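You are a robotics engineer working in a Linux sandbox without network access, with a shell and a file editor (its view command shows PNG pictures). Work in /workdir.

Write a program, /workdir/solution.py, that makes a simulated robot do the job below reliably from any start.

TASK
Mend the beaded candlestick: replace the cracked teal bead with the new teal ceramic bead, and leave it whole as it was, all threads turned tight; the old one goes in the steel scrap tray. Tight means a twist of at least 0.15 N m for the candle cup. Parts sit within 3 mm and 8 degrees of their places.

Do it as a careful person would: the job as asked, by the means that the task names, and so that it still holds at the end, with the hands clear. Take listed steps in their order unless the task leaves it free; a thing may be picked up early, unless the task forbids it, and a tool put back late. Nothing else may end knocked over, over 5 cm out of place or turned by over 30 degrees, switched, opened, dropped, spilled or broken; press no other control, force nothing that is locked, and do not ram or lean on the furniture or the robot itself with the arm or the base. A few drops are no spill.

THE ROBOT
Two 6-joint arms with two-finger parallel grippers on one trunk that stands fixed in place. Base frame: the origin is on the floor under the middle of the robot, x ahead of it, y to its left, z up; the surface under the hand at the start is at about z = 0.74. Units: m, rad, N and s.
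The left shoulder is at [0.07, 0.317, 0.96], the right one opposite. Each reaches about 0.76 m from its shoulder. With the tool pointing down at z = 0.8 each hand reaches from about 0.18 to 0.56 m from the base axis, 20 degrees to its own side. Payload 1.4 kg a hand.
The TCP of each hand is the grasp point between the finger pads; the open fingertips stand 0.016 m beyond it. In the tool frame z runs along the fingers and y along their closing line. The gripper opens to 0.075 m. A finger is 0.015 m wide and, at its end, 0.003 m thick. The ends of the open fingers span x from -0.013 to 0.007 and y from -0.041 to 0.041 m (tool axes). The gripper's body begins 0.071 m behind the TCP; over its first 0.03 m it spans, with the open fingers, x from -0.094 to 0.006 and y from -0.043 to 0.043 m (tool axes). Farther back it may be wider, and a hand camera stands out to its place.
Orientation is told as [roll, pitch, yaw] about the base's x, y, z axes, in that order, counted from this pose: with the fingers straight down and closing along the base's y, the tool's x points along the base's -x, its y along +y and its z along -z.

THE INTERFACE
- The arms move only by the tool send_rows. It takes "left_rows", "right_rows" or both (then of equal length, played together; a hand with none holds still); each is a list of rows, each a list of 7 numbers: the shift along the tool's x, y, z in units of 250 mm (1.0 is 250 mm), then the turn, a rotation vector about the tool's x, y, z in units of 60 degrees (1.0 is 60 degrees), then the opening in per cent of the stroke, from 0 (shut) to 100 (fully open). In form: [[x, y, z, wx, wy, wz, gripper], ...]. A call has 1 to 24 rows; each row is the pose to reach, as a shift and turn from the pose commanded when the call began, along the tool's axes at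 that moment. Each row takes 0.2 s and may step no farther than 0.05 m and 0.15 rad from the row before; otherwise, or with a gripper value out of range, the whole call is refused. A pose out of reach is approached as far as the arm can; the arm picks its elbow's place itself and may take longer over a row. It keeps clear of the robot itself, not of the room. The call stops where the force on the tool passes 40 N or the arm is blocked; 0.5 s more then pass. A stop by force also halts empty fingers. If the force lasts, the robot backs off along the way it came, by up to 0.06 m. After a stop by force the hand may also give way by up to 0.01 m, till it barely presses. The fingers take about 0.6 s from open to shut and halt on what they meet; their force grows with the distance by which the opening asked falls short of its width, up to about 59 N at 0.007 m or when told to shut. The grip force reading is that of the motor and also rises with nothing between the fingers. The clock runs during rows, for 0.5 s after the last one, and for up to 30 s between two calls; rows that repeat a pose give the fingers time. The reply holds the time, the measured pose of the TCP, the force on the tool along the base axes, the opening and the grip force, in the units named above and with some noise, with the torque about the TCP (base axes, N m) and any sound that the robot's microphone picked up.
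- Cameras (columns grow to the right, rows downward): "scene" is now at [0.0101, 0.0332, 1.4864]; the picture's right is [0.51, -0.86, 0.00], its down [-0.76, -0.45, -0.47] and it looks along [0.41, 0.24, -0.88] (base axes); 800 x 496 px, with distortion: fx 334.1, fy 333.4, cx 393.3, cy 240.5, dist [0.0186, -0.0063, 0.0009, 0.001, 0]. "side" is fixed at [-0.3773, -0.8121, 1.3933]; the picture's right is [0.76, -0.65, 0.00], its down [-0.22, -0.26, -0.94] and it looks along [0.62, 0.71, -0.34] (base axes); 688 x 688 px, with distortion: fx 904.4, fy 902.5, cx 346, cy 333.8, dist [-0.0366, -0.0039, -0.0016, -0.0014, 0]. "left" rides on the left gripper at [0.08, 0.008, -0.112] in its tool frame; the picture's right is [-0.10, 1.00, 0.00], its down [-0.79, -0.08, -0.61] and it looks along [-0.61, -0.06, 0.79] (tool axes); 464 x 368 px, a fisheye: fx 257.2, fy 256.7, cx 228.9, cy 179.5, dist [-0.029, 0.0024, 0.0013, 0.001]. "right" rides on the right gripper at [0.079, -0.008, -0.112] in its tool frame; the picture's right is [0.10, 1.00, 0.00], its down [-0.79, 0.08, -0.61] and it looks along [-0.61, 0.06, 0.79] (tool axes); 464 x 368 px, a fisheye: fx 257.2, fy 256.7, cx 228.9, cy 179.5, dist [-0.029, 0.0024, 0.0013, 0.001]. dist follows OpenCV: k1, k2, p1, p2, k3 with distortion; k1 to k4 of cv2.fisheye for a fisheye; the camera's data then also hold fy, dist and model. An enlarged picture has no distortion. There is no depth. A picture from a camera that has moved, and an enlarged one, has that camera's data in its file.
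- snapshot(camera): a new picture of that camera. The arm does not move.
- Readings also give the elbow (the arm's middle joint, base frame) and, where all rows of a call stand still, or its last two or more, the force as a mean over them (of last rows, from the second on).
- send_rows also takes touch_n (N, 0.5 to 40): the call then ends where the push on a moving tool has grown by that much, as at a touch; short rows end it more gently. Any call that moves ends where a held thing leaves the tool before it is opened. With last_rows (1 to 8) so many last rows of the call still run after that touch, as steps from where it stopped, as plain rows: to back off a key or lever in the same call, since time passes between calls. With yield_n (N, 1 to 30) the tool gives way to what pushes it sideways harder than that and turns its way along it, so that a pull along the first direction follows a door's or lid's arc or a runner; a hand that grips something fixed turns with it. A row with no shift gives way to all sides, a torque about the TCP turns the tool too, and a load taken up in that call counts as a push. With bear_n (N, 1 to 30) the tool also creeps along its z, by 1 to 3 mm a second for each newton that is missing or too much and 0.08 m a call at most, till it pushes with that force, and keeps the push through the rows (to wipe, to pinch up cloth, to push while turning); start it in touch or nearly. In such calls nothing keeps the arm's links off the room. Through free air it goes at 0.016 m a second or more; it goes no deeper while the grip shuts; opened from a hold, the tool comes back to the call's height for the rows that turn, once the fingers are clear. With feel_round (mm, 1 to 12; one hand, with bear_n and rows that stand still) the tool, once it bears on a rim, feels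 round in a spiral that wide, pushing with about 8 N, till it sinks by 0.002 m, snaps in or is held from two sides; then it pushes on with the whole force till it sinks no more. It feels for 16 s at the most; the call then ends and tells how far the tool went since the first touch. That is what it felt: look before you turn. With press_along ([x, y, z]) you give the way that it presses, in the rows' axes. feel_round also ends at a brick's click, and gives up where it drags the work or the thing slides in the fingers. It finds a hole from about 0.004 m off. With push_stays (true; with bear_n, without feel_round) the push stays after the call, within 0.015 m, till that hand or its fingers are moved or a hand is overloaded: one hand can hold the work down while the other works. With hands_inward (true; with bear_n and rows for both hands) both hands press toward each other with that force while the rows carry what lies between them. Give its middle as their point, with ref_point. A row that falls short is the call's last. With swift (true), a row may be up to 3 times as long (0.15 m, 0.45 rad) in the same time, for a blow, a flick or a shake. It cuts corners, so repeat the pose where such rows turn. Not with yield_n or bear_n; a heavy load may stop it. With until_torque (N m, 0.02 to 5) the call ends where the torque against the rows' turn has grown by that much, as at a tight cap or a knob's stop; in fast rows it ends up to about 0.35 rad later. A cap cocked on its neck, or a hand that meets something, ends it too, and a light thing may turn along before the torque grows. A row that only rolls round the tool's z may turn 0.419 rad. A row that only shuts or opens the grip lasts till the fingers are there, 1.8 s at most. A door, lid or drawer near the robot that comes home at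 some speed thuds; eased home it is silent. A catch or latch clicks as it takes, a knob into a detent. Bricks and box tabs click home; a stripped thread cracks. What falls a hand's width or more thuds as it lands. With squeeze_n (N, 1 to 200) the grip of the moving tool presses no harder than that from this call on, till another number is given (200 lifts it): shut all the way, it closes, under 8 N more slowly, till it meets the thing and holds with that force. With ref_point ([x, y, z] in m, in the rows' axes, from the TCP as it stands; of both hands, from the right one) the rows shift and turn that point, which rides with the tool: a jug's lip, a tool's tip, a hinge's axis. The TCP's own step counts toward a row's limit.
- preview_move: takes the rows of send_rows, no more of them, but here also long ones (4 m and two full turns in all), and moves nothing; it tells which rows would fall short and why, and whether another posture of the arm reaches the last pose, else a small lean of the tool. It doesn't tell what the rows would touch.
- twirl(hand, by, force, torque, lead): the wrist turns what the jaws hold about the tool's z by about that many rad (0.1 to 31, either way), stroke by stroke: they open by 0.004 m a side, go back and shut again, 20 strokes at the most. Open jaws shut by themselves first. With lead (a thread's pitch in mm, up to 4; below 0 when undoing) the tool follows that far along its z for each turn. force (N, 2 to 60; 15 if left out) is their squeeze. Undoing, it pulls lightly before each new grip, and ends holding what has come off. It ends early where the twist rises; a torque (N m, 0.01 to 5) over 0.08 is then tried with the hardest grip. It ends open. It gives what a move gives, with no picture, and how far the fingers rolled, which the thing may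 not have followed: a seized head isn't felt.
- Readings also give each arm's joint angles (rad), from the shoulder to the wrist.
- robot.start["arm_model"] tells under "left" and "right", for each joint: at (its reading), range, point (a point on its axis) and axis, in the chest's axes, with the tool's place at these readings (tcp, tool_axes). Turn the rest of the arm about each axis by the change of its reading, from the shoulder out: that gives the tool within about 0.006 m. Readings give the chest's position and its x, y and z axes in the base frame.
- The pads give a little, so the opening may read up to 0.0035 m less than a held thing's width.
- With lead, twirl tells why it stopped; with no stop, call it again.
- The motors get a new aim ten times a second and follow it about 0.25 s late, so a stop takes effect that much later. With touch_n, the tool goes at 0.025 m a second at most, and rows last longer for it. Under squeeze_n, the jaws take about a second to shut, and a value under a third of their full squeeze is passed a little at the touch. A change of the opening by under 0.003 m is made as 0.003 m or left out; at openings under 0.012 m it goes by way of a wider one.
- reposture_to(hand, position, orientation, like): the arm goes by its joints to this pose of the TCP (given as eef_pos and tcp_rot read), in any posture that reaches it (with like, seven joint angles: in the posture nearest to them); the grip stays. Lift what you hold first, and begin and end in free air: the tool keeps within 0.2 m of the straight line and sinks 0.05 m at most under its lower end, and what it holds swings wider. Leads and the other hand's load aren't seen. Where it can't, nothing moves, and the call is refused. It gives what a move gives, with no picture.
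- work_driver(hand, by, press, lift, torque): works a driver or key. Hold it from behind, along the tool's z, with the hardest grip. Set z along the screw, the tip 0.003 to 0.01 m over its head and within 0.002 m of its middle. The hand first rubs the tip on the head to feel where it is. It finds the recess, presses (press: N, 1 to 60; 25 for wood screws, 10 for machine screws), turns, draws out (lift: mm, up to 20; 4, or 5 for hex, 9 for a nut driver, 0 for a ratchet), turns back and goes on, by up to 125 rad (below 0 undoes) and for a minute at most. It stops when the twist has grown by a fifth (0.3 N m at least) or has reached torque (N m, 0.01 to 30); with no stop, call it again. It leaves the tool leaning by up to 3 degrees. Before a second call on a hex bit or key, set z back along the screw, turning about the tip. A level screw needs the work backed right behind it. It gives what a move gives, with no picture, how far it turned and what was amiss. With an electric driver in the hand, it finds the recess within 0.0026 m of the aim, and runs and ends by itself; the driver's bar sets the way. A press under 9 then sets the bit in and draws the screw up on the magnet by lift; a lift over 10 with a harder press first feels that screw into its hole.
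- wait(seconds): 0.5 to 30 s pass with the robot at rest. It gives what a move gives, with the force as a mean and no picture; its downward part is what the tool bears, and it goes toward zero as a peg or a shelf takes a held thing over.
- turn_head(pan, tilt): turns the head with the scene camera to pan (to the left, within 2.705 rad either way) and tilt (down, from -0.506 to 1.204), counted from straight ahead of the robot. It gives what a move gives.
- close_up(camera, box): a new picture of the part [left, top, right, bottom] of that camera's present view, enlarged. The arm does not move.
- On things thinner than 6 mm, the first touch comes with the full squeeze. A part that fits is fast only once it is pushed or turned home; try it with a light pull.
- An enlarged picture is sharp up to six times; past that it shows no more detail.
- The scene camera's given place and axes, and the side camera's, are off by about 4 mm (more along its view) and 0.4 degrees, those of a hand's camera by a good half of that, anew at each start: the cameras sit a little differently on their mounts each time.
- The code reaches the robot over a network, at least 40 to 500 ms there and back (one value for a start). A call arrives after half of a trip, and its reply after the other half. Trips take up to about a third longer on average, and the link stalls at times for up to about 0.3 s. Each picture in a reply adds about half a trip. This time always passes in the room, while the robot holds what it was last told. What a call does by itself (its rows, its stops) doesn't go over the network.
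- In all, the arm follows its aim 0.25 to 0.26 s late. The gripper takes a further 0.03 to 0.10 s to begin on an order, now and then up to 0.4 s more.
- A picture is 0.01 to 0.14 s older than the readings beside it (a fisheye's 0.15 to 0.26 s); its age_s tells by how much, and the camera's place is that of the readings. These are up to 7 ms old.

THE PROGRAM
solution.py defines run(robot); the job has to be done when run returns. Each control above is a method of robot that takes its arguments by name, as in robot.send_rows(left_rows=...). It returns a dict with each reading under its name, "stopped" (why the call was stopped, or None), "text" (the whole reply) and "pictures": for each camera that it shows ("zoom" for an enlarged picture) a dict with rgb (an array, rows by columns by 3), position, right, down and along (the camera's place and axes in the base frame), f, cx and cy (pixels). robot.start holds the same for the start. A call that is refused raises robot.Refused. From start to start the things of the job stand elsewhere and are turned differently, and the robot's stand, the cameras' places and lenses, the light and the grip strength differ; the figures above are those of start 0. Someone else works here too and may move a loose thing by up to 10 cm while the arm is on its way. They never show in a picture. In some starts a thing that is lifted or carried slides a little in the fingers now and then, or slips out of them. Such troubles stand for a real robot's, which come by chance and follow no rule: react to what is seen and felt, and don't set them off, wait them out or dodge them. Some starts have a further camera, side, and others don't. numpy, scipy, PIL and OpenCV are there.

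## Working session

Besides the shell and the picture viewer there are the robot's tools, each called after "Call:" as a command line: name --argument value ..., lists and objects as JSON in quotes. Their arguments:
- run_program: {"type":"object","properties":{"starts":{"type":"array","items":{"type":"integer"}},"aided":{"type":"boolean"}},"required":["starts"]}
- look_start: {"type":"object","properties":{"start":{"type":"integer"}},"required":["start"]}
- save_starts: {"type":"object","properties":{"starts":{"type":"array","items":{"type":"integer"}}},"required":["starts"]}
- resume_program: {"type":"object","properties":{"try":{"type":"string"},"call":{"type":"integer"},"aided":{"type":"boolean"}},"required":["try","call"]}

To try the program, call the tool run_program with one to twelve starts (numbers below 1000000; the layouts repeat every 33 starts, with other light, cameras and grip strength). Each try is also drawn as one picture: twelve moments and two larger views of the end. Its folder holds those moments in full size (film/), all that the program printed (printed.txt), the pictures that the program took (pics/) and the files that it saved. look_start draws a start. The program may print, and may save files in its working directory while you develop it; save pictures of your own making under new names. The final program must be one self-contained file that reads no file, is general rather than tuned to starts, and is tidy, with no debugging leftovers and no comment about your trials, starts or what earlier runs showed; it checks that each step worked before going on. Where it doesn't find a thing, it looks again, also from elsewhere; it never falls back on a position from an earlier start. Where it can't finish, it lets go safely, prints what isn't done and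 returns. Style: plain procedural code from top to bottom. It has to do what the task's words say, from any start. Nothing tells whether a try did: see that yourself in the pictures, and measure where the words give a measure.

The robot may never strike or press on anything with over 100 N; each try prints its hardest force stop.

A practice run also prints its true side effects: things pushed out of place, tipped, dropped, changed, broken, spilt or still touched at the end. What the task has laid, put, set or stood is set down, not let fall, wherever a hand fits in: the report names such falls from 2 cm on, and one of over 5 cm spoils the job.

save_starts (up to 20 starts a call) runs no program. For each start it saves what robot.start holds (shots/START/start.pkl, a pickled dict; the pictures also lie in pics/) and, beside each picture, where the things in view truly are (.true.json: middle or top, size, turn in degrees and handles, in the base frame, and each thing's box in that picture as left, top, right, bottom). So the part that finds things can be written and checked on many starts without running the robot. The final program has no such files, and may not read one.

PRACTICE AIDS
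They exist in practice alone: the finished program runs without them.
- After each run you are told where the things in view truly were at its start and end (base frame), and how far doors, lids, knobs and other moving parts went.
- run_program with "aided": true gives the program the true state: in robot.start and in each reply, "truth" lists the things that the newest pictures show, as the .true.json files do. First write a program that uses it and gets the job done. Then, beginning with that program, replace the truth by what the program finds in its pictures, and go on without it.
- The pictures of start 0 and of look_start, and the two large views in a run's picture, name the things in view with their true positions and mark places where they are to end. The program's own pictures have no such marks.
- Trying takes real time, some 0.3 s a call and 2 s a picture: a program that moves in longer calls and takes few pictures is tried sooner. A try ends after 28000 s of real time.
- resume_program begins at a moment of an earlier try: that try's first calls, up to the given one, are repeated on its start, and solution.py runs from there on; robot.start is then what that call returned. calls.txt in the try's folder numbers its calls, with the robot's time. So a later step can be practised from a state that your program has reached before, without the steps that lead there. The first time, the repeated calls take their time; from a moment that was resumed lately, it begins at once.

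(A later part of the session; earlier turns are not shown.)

```bash
cd /workdir; cat dev/src/3_arms.py
```

```text
# ---------------------------------------------------------------- the arms

def new_job(robot):
    job = SimpleNamespace(robot=robot, now=dict(robot.start), arms=[], table=0.74, stack=list(BROKEN),
                          stick=None, tray=None, bench=None, home=None, worker=None, cup_height=seat(BROKEN[:-1]),
                          loose={"new": None}, lying={}, lost=None, aim=None, shunned=[], moved_at=0.0,
                          unsure=True, learnt=False, tight=False, done=False)
    chest = np.array(robot.start["chest position"])
    for name in ("left", "right"):
        model, pic = robot.start["arm_model"][name], robot.start["pictures"][name]
        arm = SimpleNamespace(
            job=job, name=name, zero=np.array(model["at"])[JOINTS], limits=np.array(model["range"])[JOINTS],
            points=np.array(model["point"])[JOINTS] + chest, joint_axes=np.array(model["axis"])[JOINTS],
            tcp=np.array(model["tcp"]) + chest, axes=Rotation.from_matrix(np.array(model["tool_axes"]).T).as_matrix(),
            lens={key: pic[key] for key in ("f", "fy", "cx", "cy", "dist", "model", "rgb")},
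            offsets=np.zeros(6), shift=np.zeros(3), mount=np.zeros(6), sightings=[], tips=None,
            gap=STROKE, held=None, grasp=None, width=None)
        _, tcp, axes = read_pose(arm)
        arm.eye = axes.T @ (pic["position"] - tcp)
        arm.eye_axes = Rotation.from_matrix(axes.T @ camera_axes(pic).T).as_matrix()
        job.arms.append(arm)
    return job


def call(job, control, **arguments):
    try:
        reply = getattr(job.robot, control)(**arguments)
    except job.robot.Refused as refusal:
        raise Mishap(f"{control} was refused: {refusal}") from refusal
    job.now.update(reply)
    dbg.called(job, control, reply)  #DEV
    return reply


def reading(arm, what):
    return np.array(arm.job.now[f"{arm.name}_{what}"])


def read_pose(arm):
    axes = Rotation.from_euler("xyz", reading(arm, "tcp_rot")).as_matrix() @ FINGERS_DOWN
    return reading(arm, "joint angles")[JOINTS], reading(arm, "eef_pos"), axes


def chain(arm, angles):
    """The tool's place and axes at these joint angles, then the joints' places and axes."""
    spin, shift, points, axes = np.eye(3), np.zeros(3), np.zeros((6, 3)), np.zeros((6, 3))
    for i in range(6):
        points[i], axes[i] = spin @ arm.points[i] + shift, spin @ arm.joint_axes[i]
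        joint = turn(arm.joint_axes[i] * (angles[i] - arm.zero[i]))
        shift, spin = shift + spin @ (arm.points[i] - joint @ arm.points[i]), spin @ joint
    return spin @ arm.tcp + shift, spin @ arm.axes, points, axes


def solve(arm, tcp, axes, angles):
    """Joint angles for a tool pose, or None."""
    angles = np.array(angles, float)
    for _ in range(30):
        place, tool, points, joint_axes = chain(arm, angles)
        miss = np.r_[tcp - arm.shift - place, 0.2 * cv2.Rodrigues(axes @ tool.T)[0][:, 0]]
        if miss @ miss < 1e-10:
            return angles
        slopes = np.vstack([np.cross(joint_axes, place - points).T, 0.2 * joint_axes.T])
        step = np.linalg.solve(slopes.T @ slopes + 1e-5 * np.eye(6), slopes.T @ miss)
        angles += step * min(1, 0.4 / np.abs(step).max())
    return None


def polar(arm, point):
    """Bearing and distance of a point from the arm's own upright axis."""
    x, y = (np.asarray(point)[..., :2] - arm.points[0, :2]).T
    return np.arctan2(y, x), np.hypot(x, y)


def reaches(arm, tcp, axes, margin=0.05):
    bearing = polar(arm, tcp)[0]
    angles = solve(arm, tcp, axes, [-bearing, 0.6, 1.6, 0.9, 1.57, yaw_and_lean(axes)[0] - bearing])
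    return angles is not None and angles[2] > 0.5 and (
        np.abs(angles - arm.offsets - arm.limits.mean(1)) < np.ptp(arm.limits, axis=1) / 2 - margin).all()


def eased(arm, tcp, axes):
    """A pose, with the fingers leaning out a little if the wrist cannot bend far enough for it."""
    bearing = polar(arm, tcp)[0]
    for lean in np.arange(0, 0.2, 0.015):
        leaning = turn(lean * np.array([np.sin(bearing), -np.cos(bearing), 0])) @ axes
        if reaches(arm, tcp, leaning, 0.025):
            return tcp, leaning
    return tcp, axes


def true_pose(arm, angles, tcp, axes, offsets):
    """A pose as read, corrected for the offsets of the joints."""
    read, true = chain(arm, angles), chain(arm, angles + offsets)
    return tcp + true[0] - read[0], true[1] @ read[1].T @ axes


def pose(arm):
    tcp, axes = true_pose(arm, *read_pose(arm), arm.offsets)
    return tcp + arm.shift, axes


def eye_pose(arm, tcp, axes, mount):
    return tcp + axes @ (arm.eye + mount[:3]), axes @ turn(mount[3:]) @ arm.eye_axes


def check_hold(arm, reply):
    """If the held part has left the fingers, open them and note where it was lost."""
    job, name = arm.job, arm.held
    if name and ("left the tool" in (reply["stopped"] or "") or reading(arm, "finger_gap") < 0.6 * arm.width):
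        if name != "cup" or "cup" not in job.stack:
            job.lost, job.loose[name] = name, np.r_[pose(arm)[0][:2], job.table]
        release(arm, arm.width + 0.018)
        raise Mishap(f"the {name} part slipped out of the fingers")


def play(arm, path, gaps=None, **options):
    """Run through true poses, one to a row. Returns whether the call was stopped early."""
    gaps = gaps or [arm.gap] * len(path)
    for first in range(0, len(path), 24):
        angles, rows = read_pose(arm)[0] + arm.offsets, []
        for tcp, axes in [pose(arm)] + [eased(arm, *row) for row in path[first:first + 24]]:
            solved = solve(arm, tcp, axes, angles)
            angles = angles if solved is None else solved
            rows.append(true_pose(arm, angles, tcp, axes, -arm.offsets))
        start, tool = rows[0]
        rows = [[*(tool.T @ (tcp - start) / 0.25), *(turn_of(tool.T @ axes) / (np.pi / 3)), 100 * gap / STROKE]
                for (tcp, axes), gap in zip(rows[1:], gaps[first:])]
        reply = call(arm.job, "send_rows", **{f"{arm.name}_rows": np.round(rows, 6).tolist()}, **options)
        arm.gap, arm.job.moved_at = gaps[first + len(rows) - 1], reply["t"]
        dbg.moved(arm, pose(arm), path[first + len(rows) - 1], reply, options)  #DEV
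        check_hold(arm, reply)
        if "leant on" in reply["text"] and path[-1][0][2] < path[0][0][2] - 0.002:
            raise Mishap("the arm touched something on its way down")
        if reply["stopped"]:
            return True
        if np.linalg.norm(pose(arm)[0] - path[first + len(rows) - 1][0]) > 0.025:
            raise Mishap("the hand fell short of its aim")
    return False


def line(start, end, step=0.03, spin=0.12):
    """Poses along the straight way between two poses, without the first."""
    shift, twist = end[0] - start[0], turn_of(end[1] @ start[1].T)
    count = int(max(1, np.ceil(np.linalg.norm(shift) / step), np.ceil(np.linalg.norm(twist) / spin)))
    return [(start[0] + shift * k / count, turn(twist * k / count) @ start[1]) for k in range(1, count + 1)]


def move(arm, tcp, axes=None, step=0.03):
    now = pose(arm)
    if play(arm, line(now, (tcp, now[1] if axes is None else axes), step)):
        raise Mishap("the hand was stopped on its way")


def settle(arm, tcp, axes, within=0.0012):
    """Move to a pose, and once more if the soft joints have left the hand short of it."""
    move(arm, tcp, axes, 0.02)
    if np.linalg.norm(pose(arm)[0] - tcp) > within:
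        move(arm, tcp, axes)


def shut(arm, name, place, part_axes=np.eye(3)):
    """Grip the part whose base is at this place, and check that it is between the fingers."""
    squeeze, width = CUP_SQUEEZE if name == "cup" else BEAD_SQUEEZE, width_across(name, part_axes, pose(arm)[1])
    play(arm, [pose(arm)], [0.0], squeeze_n=squeeze)
    for _ in range(3):
        if reading(arm, "finger_force") < 0.5 * squeeze:
            play(arm, [pose(arm)] * 2)
    if abs(reading(arm, "finger_gap") + 0.0018 - width) > 0.005:
        release(arm, 2 * PARTS[name].radius + 0.018)
        raise Mishap(f"the fingers missed the {name} part")
    tcp, axes = pose(arm)
    arm.held, arm.width, arm.grasp = name, width, (axes.T @ (place - tcp), axes.T @ part_axes)


def release(arm, gap):
    arm.held = None
    play(arm, [pose(arm)] * 2, [min(gap, STROKE)] * 2)


def grip_point(place, tip, axes):
    """Where the TCP goes for the fingertips to take a part at the height tip over a place."""
    return place + UP * (tip + 0.004 + 0.006 * np.linalg.norm(axes[:2, 2])) - axes[:, 2] * (FINGERTIP - 0.004)


def way_up(arm, tcp, axes, level=CRUISE):
    """The two corners of the way from a working pose up to a level: straight up, then inward."""
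    top = max(tcp[2], arm.job.table + level)
    (bearing, distance), (yaw, lean) = polar(arm, tcp), yaw_and_lean(axes)
    inward = np.array([np.cos(bearing), np.sin(bearing)]) * max(0, distance - WORK_RADIUS - 0.01)
    return [(np.r_[tcp[:2], min(tcp[2] + HOVER, top)], axes), (np.r_[tcp[:2] - inward, top], facing(yaw, max(lean, 0)))]


def route(arm, start, goal, level):
    """The corners of the way up to a level, round the arm's own axis, and down to the goal."""
    (rise, leave), (sink, arrive) = way_up(arm, *start, level), way_up(arm, *goal, level)
    ends = np.array([[*polar(arm, tcp), tcp[2], *yaw_and_lean(axes)] for tcp, axes in (leave, arrive)])
    count = int(np.ceil(np.abs((ends[1] - ends[0]) / [0.085, 0.035, 0.035, 0.11, 0.08]).max())) + 1
    swing = [(np.r_[arm.points[0, :2] + distance * np.array([np.cos(bearing), np.sin(bearing)]), z], facing(yaw, lean))
             for bearing, distance, z, yaw, lean in np.linspace(*ends, count)]
    return [rise if reaches(arm, *rise) else start, *swing, sink if reaches(arm, *sink) else goal, goal]


def travel(arm, tcp, axes, gap=None):
    """Go to a pose over everything on the bench. A held part goes gently, and low if that way is clear."""
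    job, start = arm.job, pose(arm)
    job.aim, corners = (tcp, axes), route(arm, start, (tcp, axes), CRUISE)
    if arm.held and max(start[0][2], tcp[2]) < job.table + LOW + 0.03:
        low, columns = route(arm, start, (tcp, axes), LOW), obstacles(job)
        if all(clearance(job, columns, *corner, arm.width) > 0.02 for corner in low):
            corners = low
    path, last = [], start
    for corner in corners:
        if np.linalg.norm(corner[0] - last[0]) > 0.002 or np.abs(corner[1] - last[1]).max() > 0.01:
            path, last = path + line(last, corner, 0.022 if arm.held else 0.045, 0.14), corner
    path.append((tcp, axes))
    top = max(place[2] for place, _ in path)
    rising = min(k for k, (place, _) in enumerate(path) if place[2] > top - 0.002)
    gaps = [arm.gap if gap is None or k < min(rising, 8) else gap for k in range(len(path))]
    if play(arm, path, gaps):
        raise Mishap("the hand was stopped on its way")


def tuck(arm):
    """Take the arm out to its own side, clear of the bench and of the head's view."""
    place = arm.points[0, :2] + [0.09, 0.23 * np.sign(arm.points[0, 1])]
    tcp = np.r_[place, arm.job.table + 0.26]
    if np.linalg.norm(pose(arm)[0] - tcp) > 0.03:
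        travel(arm, tcp, facing(0.0))


def take_turn(arm):
    for other in arm.job.arms:
        if other is not arm:
            tuck(other)


# ---------------------------------------------------------------- looking from the hand

def hand_view(arm, pic):
    """A picture of the hand's camera, with the camera's true place."""
    tcp, axes = pose(arm)
    eye, eye_axes = eye_pose(arm, tcp, axes, arm.mount)
    return {**pic, "position": eye, "right": eye_axes[:, 0], "down": eye_axes[:, 1], "along": eye_axes[:, 2],
            "hand": (tcp, axes, reading(arm, "finger_gap"))}


def wait_till_still(job):
    """Pictures come late, so they show a moving arm for a moment after it has stopped."""
    time.sleep(max(0, job.moved_at + 0.45 - job.now["t"]))


def widened(points, margin):
    return np.concatenate([points + margin * np.r_[way, 0] for way in CIRCLE[::24]])


def zoom(job, camera, view, points, least):
    """An enlarged picture of these points, at least so many pixels of the whole view wide."""
    wait_till_still(job)
    size = np.array(view["rgb"].shape[1::-1])
    pixels = project(view, points)
    low, high = pixels.min(0), pixels.max(0)
    side = int(np.clip((high - low).max() + 12, least, 300))
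    left, top = np.clip((low + high - side) / 2, 0, size - side).astype(int).tolist()
    return dict(call(job, "close_up", camera=camera, box=[left, top, left + side, top + side])["pictures"]["zoom"])


def hand_zoom(arm, points, margin):
    return hand_view(arm, zoom(arm.job, arm.name, hand_view(arm, arm.lens), widened(points, margin), 78))


def find_fingertips(arm):
    """See where the hand's camera truly sits, from the fingertips in its picture."""
    tcp, axes = pose(arm)
    shape = finger_shape(reading(arm, "finger_gap"))
    pic = hand_zoom(arm, extent(shape, tcp, axes), 0.008)
    del pic["hand"]
    tips = fit(pic, shape, tcp, axes, reach=0.01, tilt=0.003, spin=0.003)
    dbg.log('tips', np.round(axes.T @ (tips.place - tcp) * 1000, 1), '%.2f' % tips.score)  #DEV
    if tips.score > 0.55:
        arm.tips = camera_axes(pic) @ (tips.place - pic["position"])
        calibrate(arm)


def calibrate(arm):
    """Find the joints' offsets and the camera's mounting that best explain what the camera has seen."""
    def errors(x):
        offsets, mount, mark = x[:6], x[6:12], x[12:]
        misses = [offsets / np.radians([0.2, 0.4, 0.4, 2, 2, 2]), mount / ([0.003] * 3 + [0.004] * 3),
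                  (mark - start[12:]) / [0.05, 0.05, 0.005]]
        if arm.tips is not None:
            eye, eye_axes = eye_pose(arm, np.zeros(3), np.eye(3), mount)
            misses.append((eye + eye_axes @ arm.tips) / 0.0003)
        for read, point, upright in arm.sightings:
            eye, eye_axes = eye_pose(arm, *true_pose(arm, *read, offsets), mount)
            misses += [(eye + eye_axes @ point - mark - 0.12 * UP) / 0.0006, (eye_axes @ upright)[:2] / 0.002]
        return np.concatenate(misses)

    x = start = np.r_[arm.offsets, arm.mount, arm.job.stick[:2], arm.job.table]
    for _ in range(3):
        misses = errors(x)
        slopes = np.stack([(errors(x + 1e-5 * way) - misses) / 1e-5 for way in np.eye(len(x))], 1)
        x = x - np.linalg.lstsq(slopes, misses, rcond=None)[0]
    arm.offsets, arm.mount = x[:6], x[6:12]
    dbg.log('calib', np.round(np.degrees(x[:6]), 2), np.round(x[6:9] * 1000, 1), np.round(np.degrees(x[9:12]), 2), np.round(x[12:] * 1000, 1), 'rms %.2f' % errors(x).std())  #DEV
    return x[12:], errors(x).std()


def see_stick(arm, pic, reach=0.008, hiders=()):
    """The candlestick's place, from its foot and rod. A cup that is not at its seat only hides things."""
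    job = arm.job
    shape = stick_shape([name for name in job.stack if name != "cup"])
    shape["hiders"] += list(hiders)
    found = fit(pic, shape, job.stick, reach=reach)
    dbg.log('   stick', np.round(found.place * 1000, 1), '%.2f' % found.score)  #DEV
    if found.score < 0.35:
        raise Mishap("the candlestick is not where it was")
    job.stick = found.place
    return found.place


def look_at_whole_stick(arm):
    """Find the candlestick with its cup on, even from a hand whose tilt is not yet known."""
    job = arm.job
    shape = stick_shape(job.stack, with_beads=True)
    pic = hand_zoom(arm, extent(shape, job.stick), 0.02)
    for slant in [(0, 0), *(0.055 * CIRCLE[::12]), *(0.1 * CIRCLE[6::12])]:
        found = fit(pic, shape, job.stick, turn([*slant, 0]), reach=0.03, tilt=0.06, spread=14)
        found = fit(pic, shape, found.place, found.axes, reach=0.005, tilt=0.06, spread=8)
        dbg.log('whole', np.round(found.place * 1000, 1), np.round(np.degrees(found.axes[:2, 2]), 2), '%.2f' % found.score)  #DEV
        if found.score > 0.48:
            return pic, found
    raise Mishap("the candlestick is not where it was")


def see_held(arm, pic):
    """Find where the held part is now, as it may have slid in the fingers. Returns None if it is not seen."""
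    tcp, axes = pose(arm)
    found = fit(pic, part_shape(arm.held), tcp + axes @ arm.grasp[0], axes @ arm.grasp[1], reach=0.012, tilt=0.08)
    dbg.log('   held', arm.held, np.round(axes.T @ (found.place - tcp) * 1000, 1), 'was', np.round(arm.grasp[0] * 1000, 1), 'tilt', np.round(np.degrees(found.axes[:2, 2]), 1))  #DEV
    if not is_part(pic, arm.held, found):
        return None
    arm.grasp = (axes.T @ (found.place - tcp), axes.T @ found.axes)
    return found


def held_extent(arm):
    tcp, axes = pose(arm)
    return extent(part_shape(arm.held), tcp + axes @ arm.grasp[0], axes @ arm.grasp[1])
```

```bash
cd /workdir; cat dev/src/4_bench.py
```

```text
# ---------------------------------------------------------------- the bench from above

def disc(radius):
    return cv2.getStructuringElement(cv2.MORPH_ELLIPSE, (2 * int(radius / CELL) + 1,) * 2)


def depth_inside(mask):
    return cv2.distanceTransform(mask.astype(np.uint8), cv2.DIST_L2, 5) * CELL


def share_under(mask, kernel):
    return cv2.filter2D(mask.astype(np.float32), -1, kernel.astype(np.float32) / kernel.sum())


def look_down(job, arm=None):
    """A new picture, from the head or an arm's hand, laid out on the table's plane with the bare wood marked."""
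    camera = arm.name if arm else "scene"
    wait_till_still(job)
    pic = dict(call(job, "snapshot", camera=camera)["pictures"][camera])
    pic = hand_view(arm, pic) if arm else pic
    top = sample(pic["rgb"], project(pic, np.dstack([GRID, np.full(GRID.shape[:2], job.table)])))
    top = cv2.GaussianBlur(top, (0, 0), 1.0)
    blue, green, light = tints(top)
    core = (np.abs(GRID - [0.42, 0]) < [0.15, 0.4]).all(2) & (blue < -0.2) & (light > 150)
    if core.sum() < 1000:
        raise Mishap("the bench is not in view")
    core &= light > 0.6 * np.percentile(light[core], 90)
    light = light / np.median(light[core])
    wood = (blue - np.median(blue[core]) < 0.19) & (np.abs(green - np.median(green[core]) - 0.02) < 0.16) & (light > 0.55)
    grey = ~wood & (np.abs(green) < 0.25) & (np.abs(blue) < 0.3) & (light > 0.33)
    return SimpleNamespace(arm=arm, pic=pic, top=top, light=light, wood=wood, grey=grey)


def map_bench(job, view):
    """Find the bench top, and the large things on it, which rise steeply from their near edges."""
    _, labels, stats, _ = cv2.connectedComponentsWithStats(cv2.erode(view.wood.astype(np.uint8), disc(0.008)))
    bare = cv2.dilate((labels == 1 + stats[1:, cv2.CC_STAT_AREA].argmax()).astype(np.uint8), disc(0.008))
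    hull = cv2.convexHull(cv2.findNonZero(np.uint8(depth_inside(bare) > 0.03)))
    bench = depth_inside(cv2.fillConvexPoly(np.ones_like(bare), hull, 0)) < 0.03
    cores = bench & (depth_inside(bare == 0) > 0.075)
    large = (bare == 0) & (depth_inside(~cores) < 0.11)
    sight = GRID - view.pic["position"][:2]
    ahead = GRID + 0.02 * sight / np.linalg.norm(sight, axis=2, keepdims=True)
    near_edges = ~large & (sample(depth_inside(large), (ahead - GRID[0, 0])[..., ::-1] / CELL) > 0.009)
    columns = np.dstack([GRID, np.minimum(2.4 * depth_inside(~near_edges), 0.27)])
    tall = bench & large & (depth_inside(large) < 0.14)
    job.bench = SimpleNamespace(room=depth_inside(bench & ~large), tall=columns[::5, ::5][tall[::5, ::5]])
    dbg.surveyed(job, view)  #DEV


def views(job):
    """Views of the bench, one after another: from the head with the arms out of the way, then from the hands."""
    for pan in (0.0, 0.3, -0.3):
        for arm in job.arms:
            tuck(arm)
        job.moved_at = call(job, "turn_head", pan=pan, tilt=1.0)["t"]
        view = look_down(job)
        if pan == 0:
            map_bench(job, view)
        yield view
    for arm in job.arms:
        take_turn(arm)
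        for bearing in np.array([-0.7, -0.25, 0.25]) * np.sign(arm.points[0, 1]):
            place = arm.points[0, :2] + 0.33 * np.array([np.cos(bearing), np.sin(bearing)])
            travel(arm, np.r_[place, job.table + 0.24], facing(bearing), STROKE)
            yield look_down(job, arm)


def room_at(job, places):
    """Distance from places to the bench's edge or to the large things that stand on it."""
    cells = (np.reshape(places, (1, -1, 3))[..., :2] - GRID[0, 0]) / CELL
    return sample(job.bench.room, cells[..., ::-1])[0]


def under(job, view, cell, height):
    """The place on the table under a thing that is seen in this cell and is so high."""
    seen, eye = GRID.reshape(-1, 2)[cell], view.pic["position"]
    return np.r_[seen + (eye[:2] - seen) * height / (eye[2] - job.table), job.table]


def peaks(job, view, mask, radius, height):
    """Places on the bench where a mask holds a round patch of this radius, the clearest first."""
    match = share_under(mask, disc(radius)) - 0.5 * share_under(mask, disc(radius + 0.015))
    cells = np.flatnonzero((match == cv2.dilate(match, disc(0.025))) & (match > 0.1))
    places = []
    for cell in sorted(cells, key=lambda cell: -match.flat[cell]):
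        place = under(job, view, cell, height)
        if room_at(job, place)[0] > 0 and all(apart(place, other) > 0.015 for other in places):
            places.append(place)
    return places


def view_zoom(job, view, shape, place):
    points = extent(shape, place)
    if view.arm:
        return hand_zoom(view.arm, points, 0.025)
    return zoom(job, "scene", view.pic, widened(points, 0.02), 100)


def spot_stick(job, view):
    """Look for the candlestick wherever its blue or its red bead may be."""
    shape, guesses = stick_shape(job.stack, with_beads=True), []
    for name in {"blue", "red"} & set(job.stack):
        height = seat(job.stack[:job.stack.index(name)]) + PARTS[name].height / 2
        guesses += peaks(job, view, has_colour(view.top, name), 0.014, height)[:4]
    rough = [fit(view.pic, shape, guess, reach=0.02, rise=0.002, spread=2) for guess in guesses]
    for guess in sorted(rough, key=lambda found: -found.score)[:3]:
        found = fit(view_zoom(job, view, shape, guess.place), shape, guess.place, reach=0.02, rise=0.003, tilt=0.01)
        dbg.log('spot stick', np.round(found.place * 1000, 1), '%.2f %.2f' % (guess.score, found.score), len(rough))  #DEV
        if found.score > 0.42:
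            job.stick = np.r_[found.place[:2], job.table]
            return True
    return False


def spot_tray(job, view):
    """The tray is a grey rectangle with wood all round it. What is neither hides it and does not count."""
    scale = 1 / (1 - TRAY[2] / (view.pic["position"][2] - job.table))
    cells, best = np.dstack(np.mgrid[-44:45, -44:45]) * CELL, (0.0,)
    for yaw in np.arange(0, np.pi, np.pi / 18):
        outside = (np.abs(cells @ turn(UP * yaw)[:2, :2]) - scale * TRAY[:2] / 2).max(2)
        match = job.bench.room > 0.03
        for kernel, right in ((outside < -0.002, view.grey), (np.abs(outside - 0.01) < 0.007, view.wood)):
            match = match * share_under(right, kernel) / np.maximum(share_under(view.grey | view.wood, kernel), 0.5)
        best = max(best, (match.max(), yaw, match.argmax()))
    dbg.log('spot tray', np.round(under(job, view, best[2], TRAY[2]) * 1000, 1), np.round(np.degrees(best[1])), '%.2f' % best[0])  #DEV
    if best[0] > 0.6:
        job.tray = (under(job, view, best[2], TRAY[2]), turn(UP * best[1]))
    return best[0] > 0.6


def over_tray(job, place, margin):
    return job.tray is not None and (np.abs((place - job.tray[0]) @ job.tray[1])[:2] < TRAY[:2] / 2 + margin).all()


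def scrapped(job):
    return "old" in job.loose and over_tray(job, job.loose["old"], -0.008)


def on_stick(job, view, place):
    """Whether what is seen at a place is really the candlestick's foot or one of the parts on its rod."""
    if job.stick is None:
        return False
    ray = view.pic["position"] - place - UP * 0.012
    trail = place + ray * np.linspace(0, seat(job.stack) - 0.012, 20)[:, None] / ray[2]
    return apart(place, job.stick) < 0.035 or apart(trail, job.stick).min() < 0.018


def note_part(job, name, found):
    job.loose[name] = np.r_[spot_of(name, found)[:2], job.table]
    job.lying.pop(name, None)
    if tilt_of(name, found.axes[:, 2]) > STANDING:
        job.lying[name] = found.axes


def likely_places(job, view, name):
    """Where a patch of the part's size has its colour or stands out from the wood."""
    part = PARTS[name]
    plain = np.where(job.bench.room[..., None] > 0, view.top, np.median(view.top[view.wood], 0)).astype(np.uint8)
    odd = np.linalg.norm(plain - cv2.medianBlur(plain, 31).astype(np.float32), axis=2) > 35
    coloured = has_colour(view.top, part.colour)
    mask = {"brass": 0.6 * odd + 0.4 * coloured - ~(coloured | view.wood), "white": 1.0 * (coloured & ~view.wood)}
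    places = peaks(job, view, mask.get(part.colour, coloured), part.radius, part.height / 2)
    return sorted(places, key=lambda place: name == "white" and over_tray(job, place, 0.005))


def spot_part(job, view, name, guesses, known):
    """Look closely at each guess for a loose part, leaving out the parts whose places are known."""
    def free(place):
        return not on_stick(job, view, place) and all(apart(place, job.loose[other]) > 0.022 for other in known)

    for guess in [guess for guess in guesses if free(guess) and in_view(view.pic, guess[None])[0]][:6]:
        found = fit_resting(view_zoom(job, view, part_shape(name), guess), name, guess, 0.015, 0.003, spread=4)
        dbg.log('spot', name, np.round(guess * 1000), len(guesses), found and np.round(spot_of(name, found) * 1000, 1))  #DEV
        if found and free(spot_of(name, found)):
            note_part(job, name, found)
            return True
    return False


def find_things(job):
    """Find the candlestick, the tray and the loose parts, looking again from elsewhere for what is missing.

    The parts that are still at their places come first, so that the two teal beads are not mixed up.
    """
    known, stick, tray = [], False, False
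    for view in views(job):
        stick, tray = stick or spot_stick(job, view), tray or spot_tray(job, view)
        for name, place in list(job.loose.items()):
            if name not in known + [job.lost] and place is not None and spot_part(job, view, name, [place], known):
                known.append(name)
        for name in sorted(job.loose, key=lambda name: name == job.lost):
            if stick and name not in known and spot_part(job, view, name, likely_places(job, view, name), known):
                known.append(name)
        missing = ["candlestick"] * (not stick) + ["tray"] * (not tray)
        missing += [f"{name} part" for name in job.loose if name not in known]
        if not missing:
            job.lost = None
            return
    raise Stuck(f"the {missing[0]} is nowhere to be seen")


# ---------------------------------------------------------------- finding room

def obstacles(job, without=None):
    """What the hand has to keep clear of, as upright columns: x, y, radius and height."""
    columns = [(0.145, y, 0.025, 0.16) for y in np.arange(-0.4, 0.41, 0.02)]
    columns += [(x, y, 0.01, height) for x, y, height in job.bench.tall]
    for name, place in job.loose.items():
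        if name != without:
            part = PARTS[name]
            columns.append((*place[:2], part.radius, 2 * part.radius if name in job.lying else part.height))
    if without != "stick":
        columns += [(*job.stick[:2], radius, height) for radius, height in
                    ((0.051, 0.011), (0.04, 0.018), (0.024, max(seat(job.stack), ROD_TOP)))]
    middle, axes = job.tray
    rim = np.c_[CIRCLE[::3] / np.abs(CIRCLE[::3]).max(1, keepdims=True), np.zeros(32)] * TRAY / 2
    columns += [(x, y, 0.002, TRAY[2]) for x, y, _ in rim @ axes.T + middle]
    return np.array(columns)


def clearance(job, columns, tcp, axes, gap):
    """The least distance from the hand to the columns and the table. The hand is a set of balls: x, y, z, radius."""
    y = gap / 2 / MM
    half = np.array([(0, y + 2, 10, 6), (-8, y, -6, 13), (-22, y, -35, 22), (-65, y, -58, 20),
                     (-12, 28, -80, 24), (-72, 28, -80, 24)])
    balls = np.r_[half, half * [1, -1, 1, 1], [(-44, 0, -130, 42), (-44, 0, -190, 55), (35, 0, -130, 22),
                                               (88, 0, -122, 34)]] * MM
    middles = balls[:, :3] @ axes.T + tcp
    heights = middles[:, 2] - job.table
    beside = np.maximum(apart(middles[:, None], columns) - columns[:, 2], 0)
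    above = np.maximum(heights[:, None] - columns[:, 3], 0)
    return min((np.hypot(beside, above) - balls[:, 3:]).min(), (heights - balls[:, 3])[balls[:, 2] < -0.02].min())


def room_for(arm, columns, tcp, axes, gap):
    """The least clearance of the hand at a pose and on the way to it; -1 if the arm does not reach."""
    corners = [(tcp, axes)] + way_up(arm, tcp, axes)
    if not all(reaches(arm, *corner) for corner in corners):
        return -1.0
    way = corners[:1] + line(*corners[:2], 0.03, 1.0) + line(*corners[1:], 0.05, 0.3)
    return min(clearance(arm.job, columns, *step, gap) for step in way)


def times_failed(job, tcp, axes):
    """How often a mishap came near this pose."""
    return sum(apart(tcp, place) < 0.03 and np.abs(axes - tool).max() < 0.3 for place, tool in job.shunned)


def best_grip(arm, places, tip, gap, without=None, leans=(0.0,)):
    """The tool axes that take a standing part at each of these places with most room, or None."""
    columns, best = obstacles(arm.job, without), (-np.inf, None)
    for lean in leans:
        for twist in TWISTS:
            axes = facing(polar(arm, places[0])[0] + twist, lean)
            points = [grip_point(place, tip, axes) for place in places]
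            cost = 0.003 * abs(twist) + 0.04 * abs(lean) + 0.012 * times_failed(arm.job, points[0], axes)
            if 0.025 - cost > best[0]:
                room = min(0.025, *[room_for(arm, columns, tcp, axes, gap) for tcp in points])
                if room > 0.005 and room - cost > best[0]:
                    best = (room - cost, axes)
    return best[1]


def free_places(job, radius, cost, without=None):
    """Places on the bench with room for a round thing, the cheapest first, some way apart."""
    places = np.dstack([GRID, np.full(GRID.shape[:2], job.table)])[::6, ::6][job.bench.room[::6, ::6] > radius + 0.02]
    columns = obstacles(job, without)
    places = places[((apart(places[:, None], columns) - columns[:, 2]).min(1) > radius + 0.025)
                    & (apart(places, job.tray[0]) > 0.06)]
    costs = cost(places) + sum(0.1 * (apart(places, place) < 0.04) for place, _ in job.shunned)
    chosen = []
    for place in places[np.argsort(costs)][:np.isfinite(costs).sum()]:
        if len(chosen) < 40 and all(apart(place, other) > 0.02 for other in chosen):
            chosen.append(place)
    return chosen
```

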